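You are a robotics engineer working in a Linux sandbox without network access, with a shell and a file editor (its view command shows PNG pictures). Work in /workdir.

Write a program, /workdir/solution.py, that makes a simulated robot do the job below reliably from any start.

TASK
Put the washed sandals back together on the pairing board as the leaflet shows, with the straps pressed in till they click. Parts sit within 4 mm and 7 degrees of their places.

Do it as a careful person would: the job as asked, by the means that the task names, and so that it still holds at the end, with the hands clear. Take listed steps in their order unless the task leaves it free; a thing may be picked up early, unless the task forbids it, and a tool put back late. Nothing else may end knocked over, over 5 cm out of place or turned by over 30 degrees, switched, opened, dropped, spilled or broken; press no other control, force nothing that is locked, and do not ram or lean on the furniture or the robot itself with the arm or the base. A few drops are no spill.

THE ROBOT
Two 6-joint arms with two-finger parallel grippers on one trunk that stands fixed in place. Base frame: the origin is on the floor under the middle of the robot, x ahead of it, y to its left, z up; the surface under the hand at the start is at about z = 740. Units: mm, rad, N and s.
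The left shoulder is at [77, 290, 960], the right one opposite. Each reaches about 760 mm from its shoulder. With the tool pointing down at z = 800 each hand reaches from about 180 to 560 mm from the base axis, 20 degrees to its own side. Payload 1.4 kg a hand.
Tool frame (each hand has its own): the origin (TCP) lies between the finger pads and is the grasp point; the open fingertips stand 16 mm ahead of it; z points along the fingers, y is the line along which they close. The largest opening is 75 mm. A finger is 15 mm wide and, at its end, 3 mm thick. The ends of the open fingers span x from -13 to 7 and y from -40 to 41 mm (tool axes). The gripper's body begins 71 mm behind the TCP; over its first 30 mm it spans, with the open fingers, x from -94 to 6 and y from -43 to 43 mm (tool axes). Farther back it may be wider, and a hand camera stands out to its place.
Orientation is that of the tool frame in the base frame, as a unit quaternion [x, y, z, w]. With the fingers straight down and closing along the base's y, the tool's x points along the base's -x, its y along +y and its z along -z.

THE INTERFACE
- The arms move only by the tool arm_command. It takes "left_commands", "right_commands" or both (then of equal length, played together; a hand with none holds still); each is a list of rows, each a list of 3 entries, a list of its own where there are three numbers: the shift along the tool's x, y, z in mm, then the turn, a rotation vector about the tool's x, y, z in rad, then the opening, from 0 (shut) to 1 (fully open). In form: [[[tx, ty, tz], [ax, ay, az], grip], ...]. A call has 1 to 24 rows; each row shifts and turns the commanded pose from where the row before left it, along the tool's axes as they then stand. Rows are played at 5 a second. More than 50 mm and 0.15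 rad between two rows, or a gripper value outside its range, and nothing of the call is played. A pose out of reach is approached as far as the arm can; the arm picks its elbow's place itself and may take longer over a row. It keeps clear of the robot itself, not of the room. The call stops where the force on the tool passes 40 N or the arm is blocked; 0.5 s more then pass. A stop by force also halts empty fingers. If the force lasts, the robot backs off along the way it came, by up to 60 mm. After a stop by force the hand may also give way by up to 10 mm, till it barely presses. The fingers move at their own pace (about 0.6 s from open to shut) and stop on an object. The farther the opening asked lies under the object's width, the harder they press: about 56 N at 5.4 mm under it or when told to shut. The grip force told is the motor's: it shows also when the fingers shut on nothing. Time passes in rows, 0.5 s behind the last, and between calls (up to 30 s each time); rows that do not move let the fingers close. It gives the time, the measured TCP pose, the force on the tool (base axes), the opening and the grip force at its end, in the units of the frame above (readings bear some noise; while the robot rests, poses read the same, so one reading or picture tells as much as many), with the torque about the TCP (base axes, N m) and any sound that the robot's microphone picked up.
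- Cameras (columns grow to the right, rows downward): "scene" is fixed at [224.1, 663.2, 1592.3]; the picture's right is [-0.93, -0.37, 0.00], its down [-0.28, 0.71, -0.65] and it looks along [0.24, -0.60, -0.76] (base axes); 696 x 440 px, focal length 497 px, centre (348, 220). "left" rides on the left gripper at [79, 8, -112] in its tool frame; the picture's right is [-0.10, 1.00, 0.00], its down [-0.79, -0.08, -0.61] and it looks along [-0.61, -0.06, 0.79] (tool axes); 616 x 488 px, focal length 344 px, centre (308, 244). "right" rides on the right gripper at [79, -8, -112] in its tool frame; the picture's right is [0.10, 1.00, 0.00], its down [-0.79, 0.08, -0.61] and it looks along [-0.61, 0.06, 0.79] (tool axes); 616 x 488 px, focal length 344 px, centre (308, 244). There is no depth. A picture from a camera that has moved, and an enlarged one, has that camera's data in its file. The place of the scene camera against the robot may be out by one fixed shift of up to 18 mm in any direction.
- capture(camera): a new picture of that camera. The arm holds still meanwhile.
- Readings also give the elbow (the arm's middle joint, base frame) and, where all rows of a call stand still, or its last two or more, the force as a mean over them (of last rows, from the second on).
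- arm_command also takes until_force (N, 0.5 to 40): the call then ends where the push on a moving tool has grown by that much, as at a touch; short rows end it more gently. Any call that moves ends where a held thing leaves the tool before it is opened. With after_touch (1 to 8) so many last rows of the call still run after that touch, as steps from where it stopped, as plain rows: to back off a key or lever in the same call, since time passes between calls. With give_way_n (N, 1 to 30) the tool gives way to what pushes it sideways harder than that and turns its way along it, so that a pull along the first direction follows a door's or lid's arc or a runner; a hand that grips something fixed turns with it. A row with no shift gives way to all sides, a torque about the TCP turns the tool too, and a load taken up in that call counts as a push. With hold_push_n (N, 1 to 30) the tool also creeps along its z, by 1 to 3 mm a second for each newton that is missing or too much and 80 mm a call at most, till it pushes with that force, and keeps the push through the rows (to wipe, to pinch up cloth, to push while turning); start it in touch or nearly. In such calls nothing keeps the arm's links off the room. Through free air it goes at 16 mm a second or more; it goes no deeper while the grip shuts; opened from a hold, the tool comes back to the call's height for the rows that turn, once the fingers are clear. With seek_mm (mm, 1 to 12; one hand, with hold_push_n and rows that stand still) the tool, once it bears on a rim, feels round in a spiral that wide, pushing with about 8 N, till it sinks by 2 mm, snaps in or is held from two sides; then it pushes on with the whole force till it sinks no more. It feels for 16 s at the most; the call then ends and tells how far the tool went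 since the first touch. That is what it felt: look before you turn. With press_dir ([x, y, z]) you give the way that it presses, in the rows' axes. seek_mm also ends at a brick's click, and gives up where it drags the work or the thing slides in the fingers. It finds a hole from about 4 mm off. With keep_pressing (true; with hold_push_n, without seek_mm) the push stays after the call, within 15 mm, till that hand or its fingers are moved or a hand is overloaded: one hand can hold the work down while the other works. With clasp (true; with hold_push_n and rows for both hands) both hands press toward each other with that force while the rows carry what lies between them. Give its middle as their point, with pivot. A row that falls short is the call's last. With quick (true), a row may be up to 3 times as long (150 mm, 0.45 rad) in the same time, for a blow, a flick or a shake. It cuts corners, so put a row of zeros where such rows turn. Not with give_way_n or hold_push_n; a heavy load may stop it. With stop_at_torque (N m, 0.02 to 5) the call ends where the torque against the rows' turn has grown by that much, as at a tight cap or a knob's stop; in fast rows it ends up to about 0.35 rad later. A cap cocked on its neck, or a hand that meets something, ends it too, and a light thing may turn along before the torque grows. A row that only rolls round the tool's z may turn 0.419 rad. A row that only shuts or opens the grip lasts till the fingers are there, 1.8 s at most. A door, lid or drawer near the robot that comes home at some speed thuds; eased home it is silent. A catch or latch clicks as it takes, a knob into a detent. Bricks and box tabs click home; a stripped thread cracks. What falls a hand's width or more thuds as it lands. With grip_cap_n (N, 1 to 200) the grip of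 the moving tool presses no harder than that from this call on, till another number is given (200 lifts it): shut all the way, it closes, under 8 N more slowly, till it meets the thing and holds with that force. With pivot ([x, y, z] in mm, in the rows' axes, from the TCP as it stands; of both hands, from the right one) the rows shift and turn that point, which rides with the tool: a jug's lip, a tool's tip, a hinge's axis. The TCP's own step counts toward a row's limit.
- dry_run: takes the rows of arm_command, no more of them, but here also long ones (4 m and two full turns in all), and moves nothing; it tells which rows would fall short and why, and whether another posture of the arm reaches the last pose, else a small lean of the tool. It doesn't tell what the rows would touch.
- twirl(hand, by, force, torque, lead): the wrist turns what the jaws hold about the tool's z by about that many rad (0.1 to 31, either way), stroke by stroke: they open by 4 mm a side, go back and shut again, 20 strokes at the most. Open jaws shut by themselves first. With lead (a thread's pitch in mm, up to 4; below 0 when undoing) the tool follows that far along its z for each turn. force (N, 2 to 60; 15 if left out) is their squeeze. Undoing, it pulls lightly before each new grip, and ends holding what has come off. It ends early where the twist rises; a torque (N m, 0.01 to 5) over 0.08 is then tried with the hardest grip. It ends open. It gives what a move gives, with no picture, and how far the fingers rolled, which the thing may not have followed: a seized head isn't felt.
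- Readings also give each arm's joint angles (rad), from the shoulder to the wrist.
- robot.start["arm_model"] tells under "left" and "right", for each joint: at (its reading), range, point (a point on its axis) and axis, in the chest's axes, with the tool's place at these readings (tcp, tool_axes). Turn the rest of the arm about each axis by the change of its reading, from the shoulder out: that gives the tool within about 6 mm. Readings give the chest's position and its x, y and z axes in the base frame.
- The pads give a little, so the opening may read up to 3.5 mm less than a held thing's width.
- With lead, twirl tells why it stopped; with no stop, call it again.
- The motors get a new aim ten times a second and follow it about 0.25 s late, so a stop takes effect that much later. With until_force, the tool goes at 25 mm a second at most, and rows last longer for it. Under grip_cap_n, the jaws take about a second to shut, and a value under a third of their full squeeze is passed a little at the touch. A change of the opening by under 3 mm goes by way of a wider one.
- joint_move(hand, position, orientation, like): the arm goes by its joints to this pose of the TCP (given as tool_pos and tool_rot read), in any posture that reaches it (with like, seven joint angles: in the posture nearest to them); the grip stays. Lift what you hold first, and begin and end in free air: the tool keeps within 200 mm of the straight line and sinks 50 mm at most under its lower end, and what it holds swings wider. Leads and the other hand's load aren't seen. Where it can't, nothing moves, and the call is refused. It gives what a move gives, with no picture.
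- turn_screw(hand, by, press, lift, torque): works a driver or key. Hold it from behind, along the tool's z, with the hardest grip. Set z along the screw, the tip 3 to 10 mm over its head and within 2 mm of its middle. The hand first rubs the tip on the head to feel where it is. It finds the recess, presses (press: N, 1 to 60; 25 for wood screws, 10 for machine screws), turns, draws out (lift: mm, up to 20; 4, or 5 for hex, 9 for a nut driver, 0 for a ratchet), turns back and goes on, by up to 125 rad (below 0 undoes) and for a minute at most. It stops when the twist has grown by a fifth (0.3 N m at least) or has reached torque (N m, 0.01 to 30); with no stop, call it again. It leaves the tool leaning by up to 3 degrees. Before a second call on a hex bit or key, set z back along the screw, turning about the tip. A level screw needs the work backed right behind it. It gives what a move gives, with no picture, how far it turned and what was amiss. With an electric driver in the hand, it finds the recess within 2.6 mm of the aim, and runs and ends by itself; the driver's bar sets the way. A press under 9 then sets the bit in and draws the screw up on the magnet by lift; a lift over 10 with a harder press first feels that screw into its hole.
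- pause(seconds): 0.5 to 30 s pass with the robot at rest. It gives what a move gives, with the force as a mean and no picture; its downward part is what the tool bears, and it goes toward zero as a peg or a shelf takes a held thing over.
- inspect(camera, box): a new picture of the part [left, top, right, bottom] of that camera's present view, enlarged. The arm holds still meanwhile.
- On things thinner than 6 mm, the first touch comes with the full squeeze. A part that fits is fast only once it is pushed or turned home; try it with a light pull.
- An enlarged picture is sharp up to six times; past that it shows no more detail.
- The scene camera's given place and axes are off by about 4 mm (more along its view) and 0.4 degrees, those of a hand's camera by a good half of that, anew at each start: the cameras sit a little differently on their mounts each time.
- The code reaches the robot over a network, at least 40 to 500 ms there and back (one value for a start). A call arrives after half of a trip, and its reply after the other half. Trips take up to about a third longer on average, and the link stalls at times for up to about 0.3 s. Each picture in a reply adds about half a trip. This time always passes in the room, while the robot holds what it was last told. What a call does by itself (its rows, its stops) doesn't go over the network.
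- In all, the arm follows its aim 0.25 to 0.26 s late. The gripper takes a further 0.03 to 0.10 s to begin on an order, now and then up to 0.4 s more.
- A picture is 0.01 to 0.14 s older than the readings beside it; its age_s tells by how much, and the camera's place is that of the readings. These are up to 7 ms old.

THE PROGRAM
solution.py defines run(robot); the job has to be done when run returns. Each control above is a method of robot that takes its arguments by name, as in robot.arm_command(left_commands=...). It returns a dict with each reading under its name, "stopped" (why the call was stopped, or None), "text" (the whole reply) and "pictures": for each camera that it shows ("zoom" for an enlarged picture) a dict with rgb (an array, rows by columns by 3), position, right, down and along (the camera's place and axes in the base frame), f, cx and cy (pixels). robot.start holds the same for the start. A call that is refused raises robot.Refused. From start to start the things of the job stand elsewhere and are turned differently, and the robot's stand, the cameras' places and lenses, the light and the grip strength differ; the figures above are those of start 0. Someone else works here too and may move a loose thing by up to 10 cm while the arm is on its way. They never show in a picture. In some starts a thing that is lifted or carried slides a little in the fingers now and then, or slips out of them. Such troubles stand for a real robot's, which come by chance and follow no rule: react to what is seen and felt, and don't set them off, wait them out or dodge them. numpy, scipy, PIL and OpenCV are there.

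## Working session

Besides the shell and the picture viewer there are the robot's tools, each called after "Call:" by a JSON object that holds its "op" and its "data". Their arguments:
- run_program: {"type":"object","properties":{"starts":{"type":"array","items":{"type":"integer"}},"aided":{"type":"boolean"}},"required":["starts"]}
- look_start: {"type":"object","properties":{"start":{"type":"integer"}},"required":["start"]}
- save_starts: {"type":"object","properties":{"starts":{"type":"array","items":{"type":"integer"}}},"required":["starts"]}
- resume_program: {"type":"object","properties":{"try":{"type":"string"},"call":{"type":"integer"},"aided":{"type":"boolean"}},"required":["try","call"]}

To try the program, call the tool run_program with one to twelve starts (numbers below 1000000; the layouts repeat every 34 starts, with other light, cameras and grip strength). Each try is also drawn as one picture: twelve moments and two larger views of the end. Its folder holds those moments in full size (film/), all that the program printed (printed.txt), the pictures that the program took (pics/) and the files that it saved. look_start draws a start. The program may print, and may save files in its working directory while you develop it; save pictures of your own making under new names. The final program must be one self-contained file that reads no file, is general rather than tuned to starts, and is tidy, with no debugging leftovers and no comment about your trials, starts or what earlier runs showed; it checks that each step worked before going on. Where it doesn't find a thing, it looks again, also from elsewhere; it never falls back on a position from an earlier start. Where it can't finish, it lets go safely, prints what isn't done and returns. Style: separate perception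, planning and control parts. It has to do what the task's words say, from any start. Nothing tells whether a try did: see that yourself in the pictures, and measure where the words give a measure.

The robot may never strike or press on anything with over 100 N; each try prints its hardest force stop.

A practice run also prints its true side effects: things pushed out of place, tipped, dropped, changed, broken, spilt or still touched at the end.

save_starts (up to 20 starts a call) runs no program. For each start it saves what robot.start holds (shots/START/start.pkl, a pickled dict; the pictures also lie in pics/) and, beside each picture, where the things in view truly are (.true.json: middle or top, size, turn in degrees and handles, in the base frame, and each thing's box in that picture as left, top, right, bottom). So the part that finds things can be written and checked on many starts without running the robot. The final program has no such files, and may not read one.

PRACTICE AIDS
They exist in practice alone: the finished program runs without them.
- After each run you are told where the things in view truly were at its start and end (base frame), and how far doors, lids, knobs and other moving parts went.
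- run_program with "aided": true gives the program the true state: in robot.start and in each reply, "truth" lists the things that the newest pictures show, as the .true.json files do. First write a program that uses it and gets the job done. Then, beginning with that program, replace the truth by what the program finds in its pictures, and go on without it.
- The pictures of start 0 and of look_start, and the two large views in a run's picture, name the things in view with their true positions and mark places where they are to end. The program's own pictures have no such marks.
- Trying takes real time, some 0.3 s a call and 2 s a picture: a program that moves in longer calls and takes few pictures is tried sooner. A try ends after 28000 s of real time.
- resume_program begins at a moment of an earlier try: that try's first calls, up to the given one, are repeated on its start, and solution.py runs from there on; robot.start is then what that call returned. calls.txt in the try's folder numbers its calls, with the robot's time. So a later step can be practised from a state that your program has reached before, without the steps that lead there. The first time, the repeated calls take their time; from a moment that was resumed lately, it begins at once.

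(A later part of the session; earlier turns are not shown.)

```bash
cd /workdir && ls && ls src runs && cat src/a_geom.py
```

```text
bundle.py
chk.py
data6.pkl
data7.pkl
dbg.py
errfit.py
fing.py
init_fit.py
mont.py
obs.pkl
obs2.pkl
pics
plotj.py
rect.py
runs
shots
solution.py
src
start0
survey.py
tmp
runs:
002_start1
004_start0
005_start0
006_start0
007_start6
008_start7
009_start12
009_start6
009_start9
010_start12
010_start6

src:
a_geom.py
b_shapes.py
c_edges.py
x_probe.py
x_run.py
import cv2
import numpy as np
from scipy import ndimage
from scipy.spatial.transform import Rotation

# ======================================================================================
# Geometry. Poses are 4 x 4 matrices, lengths are mm, angles rad.
# ======================================================================================

UP = np.array([0.0, 0.0, 1.0])
TABLE_Z = 740.0
HANDS = ("left", "right")
SIDE = {"left": 1.0, "right": -1.0}
OTHER = {"left": "right", "right": "left"}


def pose(shift=(0, 0, 0), turn=(0, 0, 0)):
    """The pose with this place and this rotation vector."""
    T = np.eye(4)
    T[:3, :3] = cv2.Rodrigues(np.array(turn, float))[0]
    T[:3, 3] = shift
    return T


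def flat_pose(x, y, z, yaw):
    return pose((x, y, z), (0, 0, yaw))


def inv(T):
    out = np.zeros_like(T)
    out[..., :3, :3] = np.swapaxes(T[..., :3, :3], -1, -2)
    out[..., :3, 3] = -np.einsum("...ji,...j->...i", T[..., :3, :3], T[..., :3, 3])
    out[..., 3, 3] = 1.0
    return out


def apply(T, points):
    return np.asarray(points, float) @ T[:3, :3].T + T[:3, 3]


def shifted(T, shift):
    out = T.copy()
    out[..., :3, 3] += shift
    return out


def turn_of(T):
    return Rotation.from_matrix(T[:3, :3]).as_rotvec()


def yaw_of(T):
    return np.arctan2(T[1, 0] - T[0, 1], T[0, 0] + T[1, 1])


def tilt_of(T):
    return np.arccos(np.clip(T[2, 2], -1, 1))


def norm(v):
    return np.linalg.norm(v, axis=-1)


def unit(v):
    return v / np.maximum(norm(v), 1e-9)[..., None]


def wrap(angle):
    return (angle + np.pi) % (2 * np.pi) - np.pi


def between(A, B, share):
    """The pose that lies this share of the straight way from A to B."""
    T = A @ pose(turn=share * turn_of(inv(A) @ B))
    T[:3, 3] = A[:3, 3] + share * (B[:3, 3] - A[:3, 3])
    return T


# ======================================================================================
# The arm. Joints: heading, shoulder, elbow, wrist pitch, wrist swing, roll.
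# ======================================================================================

ARM_BASE = {hand: np.array([60.0, 300.0 * SIDE[hand], 960.0]) for hand in HANDS}
SHOULDER_OUT, UPPER_ARM, FOREARM, FOREARM_BEND, WRIST_LINK = 20.0, 264.0, 252.24, 0.2402, 74.0
TCP_FROM_WRIST = np.array([44.0, 0.0, 166.3])
JOINT_LOW = np.array([-2.5, -1.53, 0.25, -1.535, -1.53, -2.059])
JOINT_HIGH = np.array([2.5, 2.05, 3.05, 1.535, 1.53, 2.059])


def joints_from_reading(hand, angles):
    s = SIDE[hand]
    return np.array([-s * angles[0], angles[1], angles[3], angles[4], s * (angles[5] - np.pi / 2), -s * angles[6]])


def arm_frames(hand, q):
    """The tool's pose, and a point on each joint's axis with that axis."""
    out = np.array([np.cos(q[0]), np.sin(q[0]), 0.0])
    across = np.array([-out[1], out[0], 0.0])

    def link(angle):
        return np.sin(angle) * out + np.cos(angle) * UP

    pitch = q[1] + q[2] + q[3]
    shoulder = ARM_BASE[hand] + SHOULDER_OUT * out
    elbow = shoulder + UPPER_ARM * link(q[1])
    forearm_end = elbow + FOREARM * link(q[1] + q[2] - FOREARM_BEND)
    wrist = forearm_end + WRIST_LINK * link(pitch)
    back = link(pitch + np.pi / 2)
    z = np.cos(q[4]) * link(pitch) + np.sin(q[4]) * across
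    side = np.cos(q[4]) * across - np.sin(q[4]) * link(pitch)
    T = np.eye(4)
    T[:3, 0] = np.cos(q[5]) * back + np.sin(q[5]) * side
    T[:3, 1] = np.cos(q[5]) * side - np.sin(q[5]) * back
    T[:3, 2] = z
    T[:3, 3] = wrist + T[:3, :3] @ TCP_FROM_WRIST
    points = np.array([ARM_BASE[hand], shoulder, elbow, forearm_end, wrist, wrist])
    return T, points, np.array([UP, across, across, across, -back, z])


def tool_pose(hand, q):
    return arm_frames(hand, q)[0]


def jacobian(hand, q, point=None):
    """How a point that rides with the tool shifts (mm) and turns (rad) with each joint."""
    T, points, axes = arm_frames(hand, q)
    point = T[:3, 3] if point is None else point
    return np.vstack([np.cross(axes, point - points).T, axes.T])


def solve_joints(hand, T):
    """Joint angles for one tool pose or a stack of them, and the reach left over in mm."""
    R = T[..., :3, :3]
    x, z = R[..., 0], R[..., 2]
    wrist = T[..., :3, 3] - R @ TCP_FROM_WRIST - ARM_BASE[hand]
    heading = np.arctan2(wrist[..., 1], wrist[..., 0])
    c, s = np.cos(heading), np.sin(heading)
    swing = np.arcsin(np.clip(c * z[..., 1] - s * z[..., 0], -1, 1))
    pitch = np.arctan2(c * z[..., 0] + s * z[..., 1], z[..., 2]) % (2 * np.pi)
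    sp, cp = np.sin(pitch), np.cos(pitch)
    out = np.hypot(wrist[..., 0], wrist[..., 1]) - SHOULDER_OUT - WRIST_LINK * sp
    up = wrist[..., 2] - WRIST_LINK * cp
    span = np.hypot(out, up)
    bend = np.arccos(np.clip((span ** 2 - UPPER_ARM ** 2 - FOREARM ** 2) / (2 * UPPER_ARM * FOREARM), -1, 1))
    shoulder = np.arctan2(out, up) - np.arctan2(FOREARM * np.sin(bend), UPPER_ARM + FOREARM * np.cos(bend))
    elbow = bend + FOREARM_BEND
    x_out, x_across = c * x[..., 0] + s * x[..., 1], c * x[..., 1] - s * x[..., 0]
    roll = np.arctan2(np.cos(swing) * x_across - np.sin(swing) * (sp * x_out + cp * x[..., 2]),
                      cp * x_out - sp * x[..., 2])
    q = np.stack([heading, shoulder, elbow, pitch - shoulder - elbow, swing, roll], -1)
    return q, UPPER_ARM + FOREARM - span


def joint_room(q):
    """How far the nearest joint is from the end of its range."""
    return np.minimum(q - JOINT_LOW, JOINT_HIGH - q).min(-1)


def hand_down(place, yaw=0.0, lean=0.0):
    """A tool pose with the fingers down, heading along yaw and leaning ahead by lean."""
    return pose(place, (0, 0, yaw)) @ pose(turn=(0, np.pi - lean, 0))


def camera_mount(hand):
    """The hand camera's nominal pose in the tool frame; its axes are right, down and along."""
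    s = SIDE[hand]
    axes = np.array([[-0.0976 * s, 0.9952, 0.0], [-0.787, -0.0771 * s, -0.6121], [-0.6092, -0.0597 * s, 0.7908]])
    return pose((79.5, 7.85 * s, -111.7), Rotation.from_matrix(axes.T).as_rotvec())
```

```bash
cd /workdir && cat src/b_shapes.py src/c_edges.py
```

```text
# ======================================================================================
# Perception: the shapes of the things. Each has its origin under its middle (the board:
# on its top), x toward the toes and y to the left. Right-hand parts are mirror images.
# ======================================================================================

NONE, BLUE, RED, YELLOW, CORK, BARK, WHITE, WOOD, PRINT, PLAIN, BLACK = range(11)

FOOT = np.array([
    (-96.4, 0.0), (-94.3, -7.5), (-90.7, -15.2), (-82.4, -21.6), (-73.0, -25.8), (-56.4, -27.6), (-26.6, -24.6),
    (-1.2, -24.8), (27.9, -34.9), (48.3, -37.7), (68.1, -37.3), (83.4, -31.9), (92.0, -23.4), (95.6, -16.4),
    (96.4, -9.7), (93.5, -1.1), (83.8, 13.2), (68.5, 26.2), (48.0, 36.3), (28.3, 37.8), (-1.7, 33.5),
    (-26.7, 29.9), (-56.8, 27.6), (-72.6, 26.1), (-81.7, 22.2), (-90.5, 15.7), (-94.3, 8.1)])
SOLE_HEIGHT, SOLE_FLOOR, RIM = 15.7, 9.9, 4.0
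LUG_LENGTH, LUG_OUT, SLOT_LENGTH, SLOT_WIDTH = 27.7, 5.8, 21.2, 4.8
BED_HEIGHT, BED_INSET = 14.2, 4.8
STRAP_X = {YELLOW: 40.9, RED: -17.95}
STRAP_SPAN = {YELLOW: 41.47, RED: 35.47}
STRAP_RISE = {YELLOW: 31.75, RED: 47.75}
STRAP_TOP = {YELLOW: 48.0, RED: 64.0}
BAND_WIDTH, BAND_THICK, TAB_WIDTH, TAB_THICK, TAB_LENGTH = 27.6, 3.4, 19.6, 3.2, 10.0
ARCH_POWER = 0.75
PAD_SIZE = np.array([27.4, 21.9, 4.7])
BOARD_SIZE = np.array([228.5, 249.5, 11.8])
SEAT = np.array([0.45, 58.2])
PEGS = np.array([(-101.7, 0.4), (-60.0, 32.8), (-59.3, -32.8), (69.6, 32.0), (69.6, -42.6), (101.9, -9.9)])
PEG_RADIUS, PEG_HEIGHT = 3.3, 9.0
# Sections of a finger in the tool frame: z, x from, x to, y from, y to (y counted from the jaw).
FINGER = np.array([(-69.0, -80.0, 8.0, 4.0, 24.0), (-52.0, -68.7, 7.8, 4.2, 22.2),
                   (-13.5, -29.4, 6.85, 0.5, 7.1), (14.1, -6.5, 6.4, -0.2, 2.5)])


def inset(outline, by):
    """An anticlockwise outline with each side moved inward."""
    along = unit(np.roll(outline, -1, 0) - outline)
    after = np.stack([-along[:, 1], along[:, 0]], 1)
    before = np.roll(after, 1, 0)
    return outline + by * (before + after) / (1 + np.sum(before * after, 1))[:, None]


def level(outline, z):
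    return np.column_stack([outline, np.full(len(outline), float(z))])


def oblong(x, y, length, width):
    return np.array([(-1, -1), (1, -1), (1, 1), (-1, 1)]) * (length / 2, width / 2) + (x, y)


class Shape:
    """Flat four-cornered faces, each with its paint, and the edges that a picture may show."""

    def __init__(self):
        self.faces, self.paints, self.edges = [], [], []

    def face(self, corners, paint):
        self.faces.append(corners)
        self.paints.append(paint)

    def loop(self, ring):
        self.edges += list(zip(ring, np.roll(ring, -1, 0)))

    def band(self, low, high, paint, ribs=False):
        for i in range(len(low)):
            self.face([low[i - 1], low[i], high[i], high[i - 1]], paint)
        if ribs:
            self.edges += list(zip(low, high))

    def lid(self, ring, paint):
        """Cover a ring that begins at its smallest x and turns back in x only once."""
        i, j = 0, len(ring) - 1
        while j - i > 1:
            if ring[i + 1][0] < ring[j - 1][0]:
                self.face([ring[j], ring[i], ring[i + 1], ring[i + 1]], paint)
                i += 1
            else:
                self.face([ring[j], ring[i], ring[j - 1], ring[j - 1]], paint)
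                j -= 1

    def prism(self, outline, bottom, top, paint, top_paint=None, edges=True):
        low, high = level(outline, bottom), level(outline, top)
        self.band(low, high, paint, ribs=edges and len(outline) == 4)
        self.lid(high, top_paint or paint)
        if len(outline) == 4:
            self.face(low[::-1], paint)
        if edges:
            self.loop(low)
            self.loop(high)

    def finish(self, mirrored=False):
        flip = (1, -1, 1) if mirrored else (1, 1, 1)
        self.faces = (np.array(self.faces, float) * flip)[:, ::flip[1]]
        self.edges = np.array(self.edges, float) * flip
        self.paints = np.array(self.paints)
        self.normals = unit(np.cross(self.faces[:, 2] - self.faces[:, 0], self.faces[:, 3] - self.faces[:, 1]))
        self.corners = np.unique(self.faces.reshape(-1, 3), axis=0)
        return self

    def edge_points(self, spacing):
        """Points strewn along the edges, and the edge's direction at each."""
        run = self.edges[:, 1] - self.edges[:, 0]
        counts = np.maximum(1, np.round(norm(run) / spacing).astype(int))
        which = np.repeat(np.arange(len(run)), counts)
        share = np.concatenate([(np.arange(n) + 0.5) / n for n in counts])
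        return self.edges[which, 0] + share[:, None] * run[which], unit(run[which])


def sole_shape(mirrored):
    shape, inner = Shape(), inset(FOOT, RIM)
    rings = [level(FOOT, 0), level(FOOT, SOLE_HEIGHT), level(inner, SOLE_HEIGHT), level(inner, SOLE_FLOOR)]
    for low, high in zip(rings, rings[1:]):
        shape.band(low, high, BLUE)
    for ring in rings:
        shape.loop(ring)
    shape.lid(rings[-1], BLUE)
    for colour in (YELLOW, RED):
        x, span = STRAP_X[colour], STRAP_SPAN[colour]
        for side in (1, -1):
            flank = inset(FOOT, 1.5)[side * FOOT[:, 1] > 20][::-side]
            ends = x + side * np.array([-0.5, 0.5]) * LUG_LENGTH
            roots, tip = np.interp(ends, flank[:, 0], flank[:, 1]), side * (span + LUG_OUT)
            lug = np.array([(ends[0], roots[0]), (ends[1], roots[1]), (ends[1], tip), (ends[0], tip)])
            slot = oblong(x, side * span, side * SLOT_LENGTH, side * SLOT_WIDTH)
            rings = [level(lug, 0), level(lug, SOLE_HEIGHT), level(slot, SOLE_HEIGHT), level(slot, 4)]
            for k in range(3):
                shape.band(rings[k], rings[k + 1], BLUE, ribs=k == 0)
                shape.loop(rings[k])
            shape.face(rings[3], BLUE)
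    return shape.finish(mirrored)


def footbed_shape(mirrored):
    shape = Shape()
    shape.prism(inset(FOOT, BED_INSET), 0, BED_HEIGHT, BARK, CORK)
    return shape.finish(mirrored)


def strap_shape(colour):
    shape, span, rise, top = Shape(), STRAP_SPAN[colour], STRAP_RISE[colour], STRAP_TOP[colour]
    angles = np.linspace(0, np.pi, 13)
    circle = np.column_stack([np.cos(angles), np.sin(angles)]).round(9)
    arch = np.sign(circle) * np.abs(circle) ** ARCH_POWER * (span, rise) + (0, TAB_LENGTH)
    outward = unit(np.gradient(arch, axis=0)[:, ::-1] * (1, -1))
    rails = np.array([[(x, *(middle + out * normal)) for x, out in oblong(0, 0, BAND_WIDTH, BAND_THICK)]
                      for middle, normal in zip(arch, outward)])
    for low, high in zip(rails, rails[1:]):
        shape.band(low, high, colour, ribs=True)
    for ring in rails:
        shape.edges.append((ring[2], ring[3]))
    shape.face(rails[0][::-1], colour)
    shape.face(rails[-1], colour)
    for side in (1, -1):
        shape.prism(oblong(0, side * span, TAB_WIDTH, TAB_THICK), 0, TAB_LENGTH, colour)
    shape.prism(oblong(0, 0, *PAD_SIZE[:2]), top - PAD_SIZE[2], top, WHITE)
    return shape.finish()


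def board_shape():
    shape = Shape()
    shape.prism(oblong(0, 0, *BOARD_SIZE[:2]), -BOARD_SIZE[2], 0, WOOD)
    angles = np.pi + np.arange(6) * np.pi / 3
    for side in (1, -1):
        ring = level((inset(FOOT, -0.1) + SEAT) * (1, side), 0.1)
        ring = ring if side > 0 else np.roll(ring[::-1], 1, 0)
        shape.lid(ring, PRINT)
        shape.loop(ring)
        for peg in (PEGS + SEAT) * (1, side):
            around = peg + (PEG_RADIUS + 1) * np.column_stack([np.cos(angles), np.sin(angles)])
            shape.prism(around, 0, PEG_HEIGHT, PLAIN, edges=False)
    return shape.finish()


def gripper_shape(opening):
    shape = Shape()
    for side in (1, -1):
        rings = [level(oblong((x0 + x1) / 2, side * (opening + y0 + y1) / 2, x1 - x0, y1 - y0), z)
                 for z, x0, x1, y0, y1 in FINGER]
        for k in range(3):
            shape.band(rings[k], rings[k + 1], BLACK, ribs=k > 0)
        shape.face(rings[0][::-1], BLACK)
        shape.face(rings[-1], BLACK)
        shape.loop(rings[-1])
    shape.prism(oblong(-45, 0, 100, opening + 56), -110, -62, PLAIN, edges=False)
    return shape.finish()


# ======================================================================================
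# Perception: pictures, and laying a shape's edges onto the edges in a picture.
# ======================================================================================

# For each paint: the colour that it is told by, how telling that colour is, and its brightness.
HUE = np.array([NONE, BLUE, RED, YELLOW, CORK, CORK, WHITE, CORK, CORK, PLAIN, BLACK])
TELLING = np.array([0, 4, 6, 5, 3, 3, 1, 3, 3, 0, 7])
BRIGHTNESS = np.array([1.0, 0.4, 0.5, 1.0, 1.0, 0.55, 1.2, 0.88, 0.55, 1.0, 0.2])


def ramp(value, zero, one):
    return np.clip((value - zero) / (one - zero), 0, 1)


def likeness(hue, rgb):
    """From 0 to 1, how well colours (the table being about 1, 1, 1) go with this hue."""
    logs = np.log(rgb + 0.02)
    red, blue = logs[..., 0] - logs[..., 1], logs[..., 2] - logs[..., 1]
    if hue == BLUE:
        return ramp(blue - red, 0.35, 0.65) * ramp(blue, 0.2, 0.35)
    if hue == RED:
        return ramp(red, 0.5, 0.8) * ramp(blue, -0.7, -0.4)
    if hue == YELLOW:
        return ramp(blue, -0.62, -0.9) * ramp(red, 0.5, 0.35)
    if hue == CORK:
        return ramp(red - blue, 0.15, 0.38) * ramp(red, 0.7, 0.5) * ramp(blue, -1.0, -0.75)
    grey = ramp(np.hypot(red, blue), 0.45, 0.25)
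    if hue == WHITE:
        return grey * ramp(rgb[..., 1], 0.3, 0.5)
    if hue == BLACK:
        return grey * ramp(rgb[..., 1], 0.62, 0.45)
    return np.ones(rgb.shape[:-1], np.float32)


class Picture:
    """A picture with its colours balanced on the grey table. Poses here are in its camera's frame."""

    def __init__(self, shot, grey=None):
        rgb = np.asarray(shot["rgb"], np.float32)
        self.grey = self.table_grey(rgb) if grey is None else grey
        self.rgb = cv2.GaussianBlur(rgb, (0, 0), 0.6) / self.grey
        self.f, self.centre = float(shot["f"]), np.array([shot["cx"], shot["cy"]]) - 0.5
        self.size = np.array(rgb.shape[1::-1])
        self.read_pose = pose(shot["position"])
        axes = np.column_stack([shot["right"], shot["down"], shot["along"]])
        self.read_pose[:3, :3] = Rotation.from_matrix(axes).as_matrix()

    @staticmethod
    def table_grey(rgb):
        pixels = cv2.resize(rgb, None, fx=0.2, fy=0.2, interpolation=cv2.INTER_AREA).reshape(-1, 3) + 1
        grey = np.ones(3, np.float32)
        for spread in (1.5, 1.2):
            ratio = (pixels / grey).max(1) / (pixels / grey).min(1)
            pale = pixels[ratio <= max(spread, np.percentile(ratio, 5))]
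            grey = np.median(pale[pale[:, 1] >= 0.6 * np.percentile(pale[:, 1], 95)], axis=0)
        return grey.astype(np.float32)

    def pixels(self, points):
        return self.centre + self.f * points[..., :2] / np.maximum(points[..., 2:], 1.0)

    def rays(self, pixels):
        flat = (np.asarray(pixels, float) - self.centre) / self.f
        return np.concatenate([flat, np.ones(flat.shape[:-1] + (1,))], -1)

    def holds(self, pixels, margin=0):
        return np.all((pixels >= margin) & (pixels <= self.size - 1 - margin), -1)

    def colours(self, pixels):
        pixels = pixels.astype(np.float32)
        return cv2.remap(self.rgb, pixels[..., 0], pixels[..., 1], cv2.INTER_LINEAR, borderMode=cv2.BORDER_REPLICATE)


def cast(rays, bodies):
    """What each ray meets first among (shape, pose) pairs: depth, paint, the face's normal and which body."""
    depth, paint = np.full(len(rays), 1e6), np.full(len(rays), NONE)
    normal, which = np.zeros((len(rays), 3)), np.full(len(rays), -1)
    for index, (shape, T) in enumerate(bodies):
        faces, normals = apply(T, shape.faces), shape.normals @ T[:3, :3].T
        offsets = np.sum(normals * faces[:, 0], 1)
        front = np.flatnonzero((offsets < 0) & (faces[..., 2].max(1) > 1))
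        near = np.arange(len(rays))
        if faces[..., 2].min() > 1:
            flat = (faces[..., :2] / faces[..., 2:]).reshape(-1, 2)
            near = np.flatnonzero(np.all((rays[:, :2] >= flat.min(0)) & (rays[:, :2] <= flat.max(0)), 1))
        if not len(front) or not len(near):
            continue
        walls = np.cross(faces[front], np.roll(faces[front], -1, 1))
        inside = rays[near] @ walls[:, 0].T <= 0
        for k in (1, 2, 3):
            inside &= rays[near] @ walls[:, k].T <= 0
        ray, face = np.nonzero(inside)
        ray, face = near[ray], front[face]
        reach = offsets[face] / np.minimum(np.sum(rays[ray] * normals[face], 1), -1e-9)
        order = np.argsort(-reach)
        order = order[reach[order] < depth[ray[order]]]
        ray, face = ray[order], face[order]
        depth[ray], paint[ray], normal[ray], which[ray] = reach[order], shape.paints[face], normals[face], index
    return depth, paint, normal, which


class Outline:
    """The points on a group of shapes where the picture should show an edge, and what lies on either side."""

    def __init__(self, picture, group, T, others, spacing=7.0):
        step = np.clip(spacing * norm(T[:3, 3]) / picture.f, 1.5, 10.0)
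        strewn = [(G,) + shape.edge_points(step) for shape, G in group]
        points = np.vstack([apply(G, p) for G, p, _ in strewn])
        runs = np.vstack([d @ G[:3, :3].T for G, _, d in strewn])
        seen = apply(T, points)
        pixels = picture.pixels(seen)
        along = picture.pixels(apply(T, points + runs)) - pixels
        keep = np.flatnonzero(picture.holds(pixels, 4) & (seen[:, 2] > 20) & (norm(along) > 0.2 * picture.f / norm(seen)))
        bodies = [(shape, T @ G) for shape, G in group] + others
        keep = keep[cast(picture.rays(pixels[keep]), bodies)[0] > seen[keep, 2] - 0.5]
        points, pixels, along, depth = points[keep], pixels[keep], unit(along[keep]), seen[keep, 2]
        across = np.column_stack([-along[:, 1], along[:, 0]])
        probes = pixels + np.array([-3.0, -0.6, 0.6, 3.0])[:, None, None] * across
        depths, paints, normals, which = cast(picture.rays(probes.reshape(-1, 2)), bodies)
        upward = normals @ picture.read_pose[2, :3]
        depths, paints, upward, which = (v.reshape(4, len(points)) for v in (depths, paints, upward, which))
        shade = np.log(BRIGHTNESS[paints] * (0.65 + 0.35 * np.maximum(upward, 0)))
        shade -= 0.2 * ((depths > depth + 4) & (paints == BLUE))
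        hues = HUE[paints]
        step_up, wide_step = shade[2] - shade[1], shade[3] - shade[0]
        clean = (hues[0] == hues[1]) & (hues[2] == hues[3]) & np.all(paints != PLAIN, 0)
        clean &= ~np.any((which >= len(group)) & (depths < depth - 1), 0)
        crease = (np.abs(step_up) > 0.18) & (step_up * wide_step > 0.03) & (hues[1] != BLACK) & (hues[1] != WHITE)
        border = TELLING[paints[1:3]].max(0) > 1
        keep = clean & np.where(hues[1] == hues[2], crease, border)
        self.points, self.pixels, self.along, self.across = points[keep], pixels[keep], along[keep], across[keep]
        self.paints, self.step_up = paints[1:3, keep].T, np.sign(step_up[keep])
        self.border = HUE[self.paints[:, 0]] != HUE[self.paints[:, 1]]
        self.weight = np.where(self.border, 1.0, 0.6) * np.where(np.any(self.paints == BARK, 1), 0.3, 1.0)

    def find_edges(self, picture, reach):
        """For each point, the offsets across the edge where the picture has a fitting step, and their worth."""
        offsets = np.arange(-reach - 4, reach + 5.0)
        lines = self.pixels[:, None] + offsets[:, None] * self.across[:, None]
        rgb = np.mean([picture.colours(lines + k * self.along[:, None]) for k in (-2, -1, 0, 1, 2)], 0)
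        before, after = (rgb[:, :-6] + rgb[:, 1:-5]) / 2, (rgb[:, 5:-1] + rgb[:, 6:]) / 2
        change = rgb[:, 4:-2] - rgb[:, 2:-4]
        steep, worth = np.zeros(change.shape[:2]), np.zeros(change.shape[:2])
        hues = HUE[self.paints]
        for first, second in np.unique(hues, axis=0):
            rows = (hues[:, 0] == first) & (hues[:, 1] == second)
            a, b = before[rows], after[rows]
            if first == second:
                steep[rows] = np.maximum(change[rows].sum(-1) * self.step_up[rows, None], 0) / 1.7
                worth[rows] = np.maximum(likeness(first, a), likeness(first, b)) * (0.3 + 0.7 * likeness(first, (a + b) / 2))
                continue
            if TELLING[second] > TELLING[first]:
                first, second, a, b = second, first, b, a
            steep[rows] = norm(change[rows])
            worth[rows] = np.maximum(likeness(first, a) - likeness(first, b), 0) * (0.4 + 0.6 * likeness(second, b))
        worth *= ramp(steep / (norm(before + after) / 2 + 0.1), 0.02, 0.12) * picture.holds(lines[:, 3:-3], 2)
        left, middle, right = steep[:, :-2], steep[:, 1:-1], steep[:, 2:]
        worth = worth[:, 1:-1] * ((middle >= left) & (middle > right))
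        worth *= middle / (ndimage.maximum_filter1d(middle, 7, axis=1) + 1e-9)
        places = offsets[4:-4] + 0.5 * (right - left) / np.maximum(2 * middle - left - right, 1e-6)
        best = np.argsort(-worth, 1)[:, :4]
        return np.take_along_axis(places, best, 1).clip(-reach - 1, reach + 1), np.take_along_axis(worth, best, 1)

    def slopes(self, picture, T):
        """How far each point has moved across its edge at pose T, and how that changes with the pose."""
        seen = apply(T, self.points)
        moved = np.sum((picture.pixels(seen) - self.pixels) * self.across, 1)
        grad = np.column_stack([self.across, -np.sum(self.across * seen[:, :2], 1) / seen[:, 2]])
        grad = (grad * picture.f / seen[:, 2:]) @ T[:3, :3]
        return moved, np.hstack([grad, np.cross(self.points, grad)])


def offset_of(T):
    return np.concatenate([T[:3, 3], turn_of(T)])


class Fit:
    """The pose that lays a group of shapes onto a picture, from a guess and its covariance in the group's frame.

    `share` is the part of the expected edges that was found. `sharpness` and `pull` are the normal equations
    of the picture alone at that pose.
    """

    def __init__(self, picture, group, guess, covariance, others, reaches=(16, 6, 3), start=None):
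        self.pose, self.share, self.count = guess if start is None else start, 0.0, 0
        self.sharpness, self.pull = np.zeros((6, 6)), np.zeros(6)
        prior = np.linalg.inv(covariance)
        for reach in reaches:
            outline = Outline(picture, group, self.pose, others)
            if len(outline.points) < 12:
                self.share, self.count = 0.0, 0
                return
            places, worth = outline.find_edges(picture, reach)
            weight = outline.weight * np.where(outline.border | (reach < 8) | (outline.paints[:, 0] >= CORK), 1.0, 0.2)
            weight *= min(1.0, 40.0 / weight.sum())
            for blur in np.geomspace(reach * 0.6, max(0.7, reach * 0.15), 7):
                moved, slopes = outline.slopes(picture, self.pose)
                gaps = places - moved[:, None]
                belief = worth * np.exp(-0.5 * (gaps / blur) ** 2)
                belief /= belief.sum(1, keepdims=True) + 0.12
                found = belief.sum(1)
                scale = weight / (0.7 * blur) ** 2
                self.sharpness = slopes.T @ (slopes * (found * scale)[:, None])
                pull = slopes.T @ ((belief * gaps).sum(1) * scale)
                step = np.linalg.solve(self.sharpness + prior, pull - prior @ offset_of(inv(guess) @ self.pose))
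                self.pose, self.pull = self.pose @ pose(step[:3], step[3:]), pull - self.sharpness @ step
            self.share, self.count = np.sum(weight * (found > 0.5)) / weight.sum(), int(np.sum(found > 0.5))
            self.outline, self.found, self.gaps = outline, found, (belief * gaps).sum(1) / np.maximum(found, 1e-6) + moved
```

```bash
cd /workdir && cat src/x_probe.py src/x_run.py dbg.py errfit.py bundle.py
```

```text
import pickle
CAM={'left':np.array([79.5,7.85,-111.7]),'right':np.array([79.5,-7.85,-111.7])}
LOG=[]
class PArm:
    def __init__(s,robot,hand):
        s.robot,s.hand=robot,hand; s.read(robot.start); s.cmd=s.T.copy(); s.grip=1.0
    def read(s,r):
        h=s.hand; s.r=r; s.q=joints_from_reading(h,r[h+'_joint angles']); s.T=tool_pose(h,s.q); s.T[:3,3]=r[h+'_tool_pos']
    def play(s,poses,**kw):
        for k in range(0,len(poses),24):
            rows=[]
            for T in poses[k:k+24]:
                D=inv(s.cmd)@T; rows.append([D[:3,3].tolist(),turn_of(D).tolist(),s.grip]); s.cmd=T
            r=s.robot.arm_command(**{s.hand+'_commands':rows},**kw); s.read(r)
            LOG.append(dict(kind='move',hand=s.hand,cmd=s.cmd,q=s.q,T=s.T,F=r[s.hand+'_contact_force'],M=r[s.hand+'_ft_torque'],Fm=r.get(s.hand+'_mean force'),w=r[s.hand+'_gripper_width']))
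            if r['stopped']: print('STOP',r['stopped']); return r
        return r
    def go(s,T,still=2):
        q0=solve_joints(s.hand,s.cmd)[0]; q1,room=solve_joints(s.hand,T)
        if room<5 or joint_room(q1)<0.03: print('unreachable',T[:3,3].round(),round(room),q1.round(2)); return False
        for n in range(1,200):
            P=[tool_pose(s.hand,q0+(q1-q0)*i/n) for i in range(n+1)]
            if all(norm(a[:3,3]-b[:3,3])<40 and norm(turn_of(inv(a)@b))<0.14 for a,b in zip(P,P[1:])): break
        s.play(P[1:]+[P[-1]]*still); return True
    def snap(s,tag,box=None):
        r=s.robot.capture(camera=s.hand) if box is None else s.robot.inspect(camera=s.hand,box=box)
        p=list(r['pictures'].values())[0]
        LOG.append(dict(kind='pic',tag=tag,hand=s.hand,q=s.q,T=s.T,cmd=s.cmd,pic=p,truth=r.get('truth'),w=s.r[s.hand+'_gripper_width']))
    def view(s,P,yaw,lean,D,roll=0,ang=16.5):
        T=hand_down((0,0,0),np.radians(yaw),np.radians(lean))@pose(turn=(np.radians(roll),0,0)); a=np.radians(ang)
        T[:3,3]=np.array(P)-T[:3,:3]@(D*np.array([-np.sin(a),0,np.cos(a)])+CAM[s.hand])
        if T[2,3]<845: print('low',T[2,3]); return False
        return s.go(T)
def run(robot):
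    np.set_printoptions(precision=1,suppress=True,linewidth=200)
    L=PArm(robot,'left')
    L.go(hand_down((500,120,870),-1.2,0.35))
    q0=solve_joints('left',L.cmd)[0]
    def fused():
        r=L.r;J=jacobian('left',L.q);T=tool_pose('left',L.q)
        e=np.r_[r['left_tool_pos']-T[:3,3],(Rotation.from_quat(r['left_tool_rot'])*Rotation.from_matrix(T[:3,:3]).inv()).as_rotvec()]
        w=1/np.array([.12,.12,.12,.0007,.0007,.0007])**2
        return L.q+np.linalg.solve(J.T@(J*w[:,None])+np.eye(6)/.0006**2,J.T@(w*e))
    rng=np.random.default_rng(0)
    B=np.array([30,80,65,55,45,40])*1e-3
    for name,m in (('wrist',[0,0,0,1,1,1]),('all',[1,1,-1,1,1,1]),('all+',[1,1,1,1,1,1])):
        m=np.array(m)
        for pat in ((1,1,0),(1,1,.66,.33,0),(1.3,0)):
            D=[];X=[]
            for i in range(9):
                q=q0+abs(m)*rng.uniform(-.004,.004,6)
                L.play([tool_pose('left',q-B*m*a) for a in pat]); D.append(q-fused()); X.append(L.cmd[:3,3]-L.T[:3,3])
            D=np.array(D[1:])*1000;print(name,pat,D.mean(0),D.std(0),np.std(X[1:],0))
            a=L.T.copy();L.read(robot.pause(seconds=2));print('   creep',L.T[:3,3]-a[:3,3])
    for i in range(3):
        r=robot.joint_move(hand='left',position=(L.cmd[:3,3]+[0,0,2*i]).tolist(),orientation=Rotation.from_matrix(L.cmd[:3,:3]).as_quat().tolist());t=r['clock']-L.r['clock'];L.read(r);print('jm',t,L.T[:3,3]-L.cmd[:3,3])
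import pickle,json,time,sys
from PIL import Image
np.set_printoptions(precision=2,suppress=True,linewidth=200)
def pics(f): return [e for e in pickle.load(open(f,'rb')) if e['kind']=='pic']
def load(f):
    p={k:np.array(v) for k,v in json.load(open(f+'.json')).items()};p['rgb']=np.array(Image.open(f+'.png').convert('RGB'));return p
def draw(pic,fits,scale=1.0,text=''):
    im=np.clip(pic.rgb*175,0,255).astype(np.uint8); im=cv2.resize(im,None,fx=scale,fy=scale,interpolation=cv2.INTER_AREA)
    for f in fits:
        if not hasattr(f,'outline'): continue
        for p,w in zip(pic.pixels(apply(f.pose,f.outline.points)),f.found):
            cv2.circle(im,tuple(np.round(((p+.5)*scale-.5)*16).astype(int).tolist()),14,(0,255,0) if w>.5 else (255,0,255),-1,cv2.LINE_AA,4)
    cv2.putText(im,text,(3,14),0,0.5,(255,255,255),3);cv2.putText(im,text,(3,14),0,0.5,(0,0,0),1)
    return im
def sheet(ims,cols,out='tmp/a.png'):
    h=max(i.shape[0] for i in ims);w=max(i.shape[1] for i in ims);M=np.zeros((h*((len(ims)+cols-1)//cols),w*cols,3),np.uint8)
    for k,i in enumerate(ims): M[k//cols*h:k//cols*h+i.shape[0],k%cols*w:k%cols*w+i.shape[1]]=i
    Image.fromarray(M).save(out)
for f in ('src/a_geom.py','src/b_shapes.py','src/c_edges.py','dbg.py'): exec(open(f).read())
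from scipy.optimize import least_squares
src=open('init_fit.py').read();exec(src[src.index('rad='):src.index('obs=[]')])
obs=pickle.load(open('obs2.pkl','rb'))
def cov(h):
    A=np.eye(6);A[:3,3:]=np.cross(np.eye(3),camera_mount(h)[:3,3]);return A@np.diag([2.5,1.6,2.5,.003,.003,.003])**2@A.T
for s in (6,7):
    d=pickle.load(open(f'shots/{s}/start.pkl','rb'))
    M={h:inv(Fit(Picture(d['pictures'][h]),[(gripper_shape(75.05),np.eye(4))],inv(camera_mount(h)),cov(h),[],(20,8,4)).pose) for h in HANDS}
    O=[o for o in obs if o['s']==s and o['tag']!='lying']
    for o in O:
        f=Fit(Picture(o['e']['pic']),[(mk[o['tag']](),np.eye(4))],o['pose'],np.diag([20,20,20,.2,.2,.2])**2,[(gripper_shape(75),inv(M[o['e']['hand']]))],(12,6,3))
        o['pose']=f.pose;C=np.linalg.inv(f.sharpness);o['sd']=np.sqrt(np.diag(C));o['L']=np.linalg.cholesky(np.linalg.inv(C+np.diag([1,1,1,.003,.003,.003])**2)).T
    def res(p,raw=False):
        r=[]
        for o in O:
            e=o['e'];h=e['hand'];b=p[3:9] if h=='left' else p[9:15];w=W[s][o['tag']]
            T=flat_pose(w[0]+p[0],w[1]+p[1],752,p[2]) if o['tag']=='board' else flat_pose(*w[:3],rad(w[3]))
            x=offset_of(inv(o['pose'])@inv(tool_pose(h,solve_joints(h,e['T'])[0]+b)@M[h])@T)
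            if raw: print(h[0],o['tag'].ljust(6),e['q'],T[:3,:3]@x[:3],T[:3,:3]@x[3:]*57.3,'sd %.1f %.1f'%(norm(o['sd'][:3]),norm(o['sd'][3:])*57))
            r.append(o['L']@x)
        return np.r_[np.ravel(r),p[3:]/.03]
    p=least_squares(res,np.zeros(15),x_scale=[1,1]+[.003]*13,loss='soft_l1').x;print(p[:2],p[2]*57.3,p[3:].reshape(2,6)*57.3);res(p,True)
for s in (6,7):
    D=np.array([solve_joints(e['hand'],e['cmd'])[0]-e['q'] for e in pickle.load(open(f'data{s}.pkl','rb')) if e['kind']=='move'])*1000
    print('cmd-read mrad',D.mean(0),D.std(0),abs(D).max(0))
for f in ('src/a_geom.py','src/b_shapes.py','src/c_edges.py','dbg.py'): exec(open(f).read())
mk={'soleL':lambda:sole_shape(False),'soleR':lambda:sole_shape(True),'bedL':lambda:footbed_shape(False),'bedR':lambda:footbed_shape(True),'red':lambda:strap_shape(RED),'yellow':lambda:strap_shape(YELLOW),'lying':lambda:strap_shape(YELLOW),'board':board_shape}
obs=pickle.load(open('obs.pkl','rb'))
for o in obs:o['pic']=Picture(o['e']['pic'])
names=[f'FOOT[{i},{j}]' for i in range(len(FOOT)) for j in (0,1)]+'SOLE_HEIGHT SOLE_FLOOR RIM LUG_LENGTH LUG_OUT SLOT_LENGTH SLOT_WIDTH BED_HEIGHT BED_INSET STRAP_X[YELLOW] STRAP_X[RED] STRAP_SPAN[YELLOW] STRAP_SPAN[RED] STRAP_RISE[YELLOW] STRAP_RISE[RED] STRAP_TOP[YELLOW] STRAP_TOP[RED] BAND_WIDTH BAND_THICK TAB_WIDTH TAB_THICK TAB_LENGTH ARCH_POWER PAD_SIZE[0] PAD_SIZE[1] PAD_SIZE[2] BOARD_SIZE[0] BOARD_SIZE[1] BOARD_SIZE[2] SEAT[0] SEAT[1] PRINT_INSET'.split()
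G=globals()
get=lambda:np.array([eval(n,G) for n in names])
def put(v):
    for n,x in zip(names,v): exec(f'{n}={float(x)!r}',G)
p0=get();sig=np.array([0.5 if n.startswith('FOOT') else 0.05 if n=='ARCH_POWER' else 2. for n in names])
for n,v in (('FOOT[0,0]',-96.25),('FOOT[14,0]',96.25)): sig[names.index(n)]=.005;p0[names.index(n)]=v
for it in range(6):
    p=get();sh={t:mk[t]() for t in mk};dE={t:[] for t in mk}
    for k in range(len(p)):
        put(p+1e-4*np.eye(len(p))[k])
        for t in mk:dE[t].append((mk[t]().edges-sh[t].edges)/1e-4)
    put(p);dE={t:np.array(v) for t,v in dE.items()}
    H=np.diag(np.r_[1/sig**2,1e-2,1e-2]);g=np.r_[(p0-p)/sig**2,0,0];st={};ims=[]
    for o in obs:
        s=sh[o['tag']];pic=o['pic']
        f=Fit(pic,[(s,np.eye(4))],o['pose'],np.diag([20,20,20,.1,.1,.1])**2,[(gripper_shape(o['e']['w']),o['oth'])],(12,7) if it<3 else (6,4));o['pose']=f.pose
        P=f.outline.points;a=s.edges[:,0];d=s.edges[:,1]-a
        t=np.clip(((P[:,None]-a)*d).sum(-1)/(d*d).sum(-1),0,1);k=norm(a+t[...,None]*d-P[:,None]).argmin(1);t=t[np.arange(len(P)),k][:,None]
        moved,J=f.outline.slopes(pic,f.pose);r=f.gaps-moved;w=f.found*f.outline.weight*.5
        Jp=((dE[o['tag']][:,k,0]*(1-t)+dE[o['tag']][:,k,1]*t)*J[:,:3]).sum(-1).T
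        uv=(f.outline.pixels-pic.centre);rad=(uv*f.outline.across).sum(1)
        Jp=np.c_[Jp,rad*(it==5),rad*(norm(uv)/pic.f)**2*(it==5)]
        A=J.T@(J*w[:,None]);B=J.T@(Jp*w[:,None]);Ai=np.linalg.inv(A)
        H+=Jp.T@(Jp*w[:,None])-B.T@Ai@B;g+=Jp.T@(w*r)-B.T@Ai@(J.T@(w*r))
        st.setdefault(o['tag'],[]).append((f.share,np.sqrt((w*r*r).sum()/w.sum())));ims.append(draw(pic,[f],.75))
    dp=np.linalg.solve(H,g)
    if it==5: print('focal, k1',dp[-2:]*100,np.sqrt(np.diag(np.linalg.inv(H)))[-2:]*100);break
    put(p+dp[:-2])
    print({t:np.mean(v,0).round(2).tolist() for t,v in st.items()})
print([tuple(x) for x in FOOT.round(1).tolist()]);print({n:round(float(v),2) for n,v in zip(names,get()) if not n.startswith('FOOT')})
print('bed size',np.ptp(footbed_shape(False).corners,axis=0))
sheet([ims[i] for i in (2,11,20,25,41,44,45,35)],4);pickle.dump([{k:v for k,v in o.items() if k!='pic'} for o in obs],open('obs2.pkl','wb'))
```

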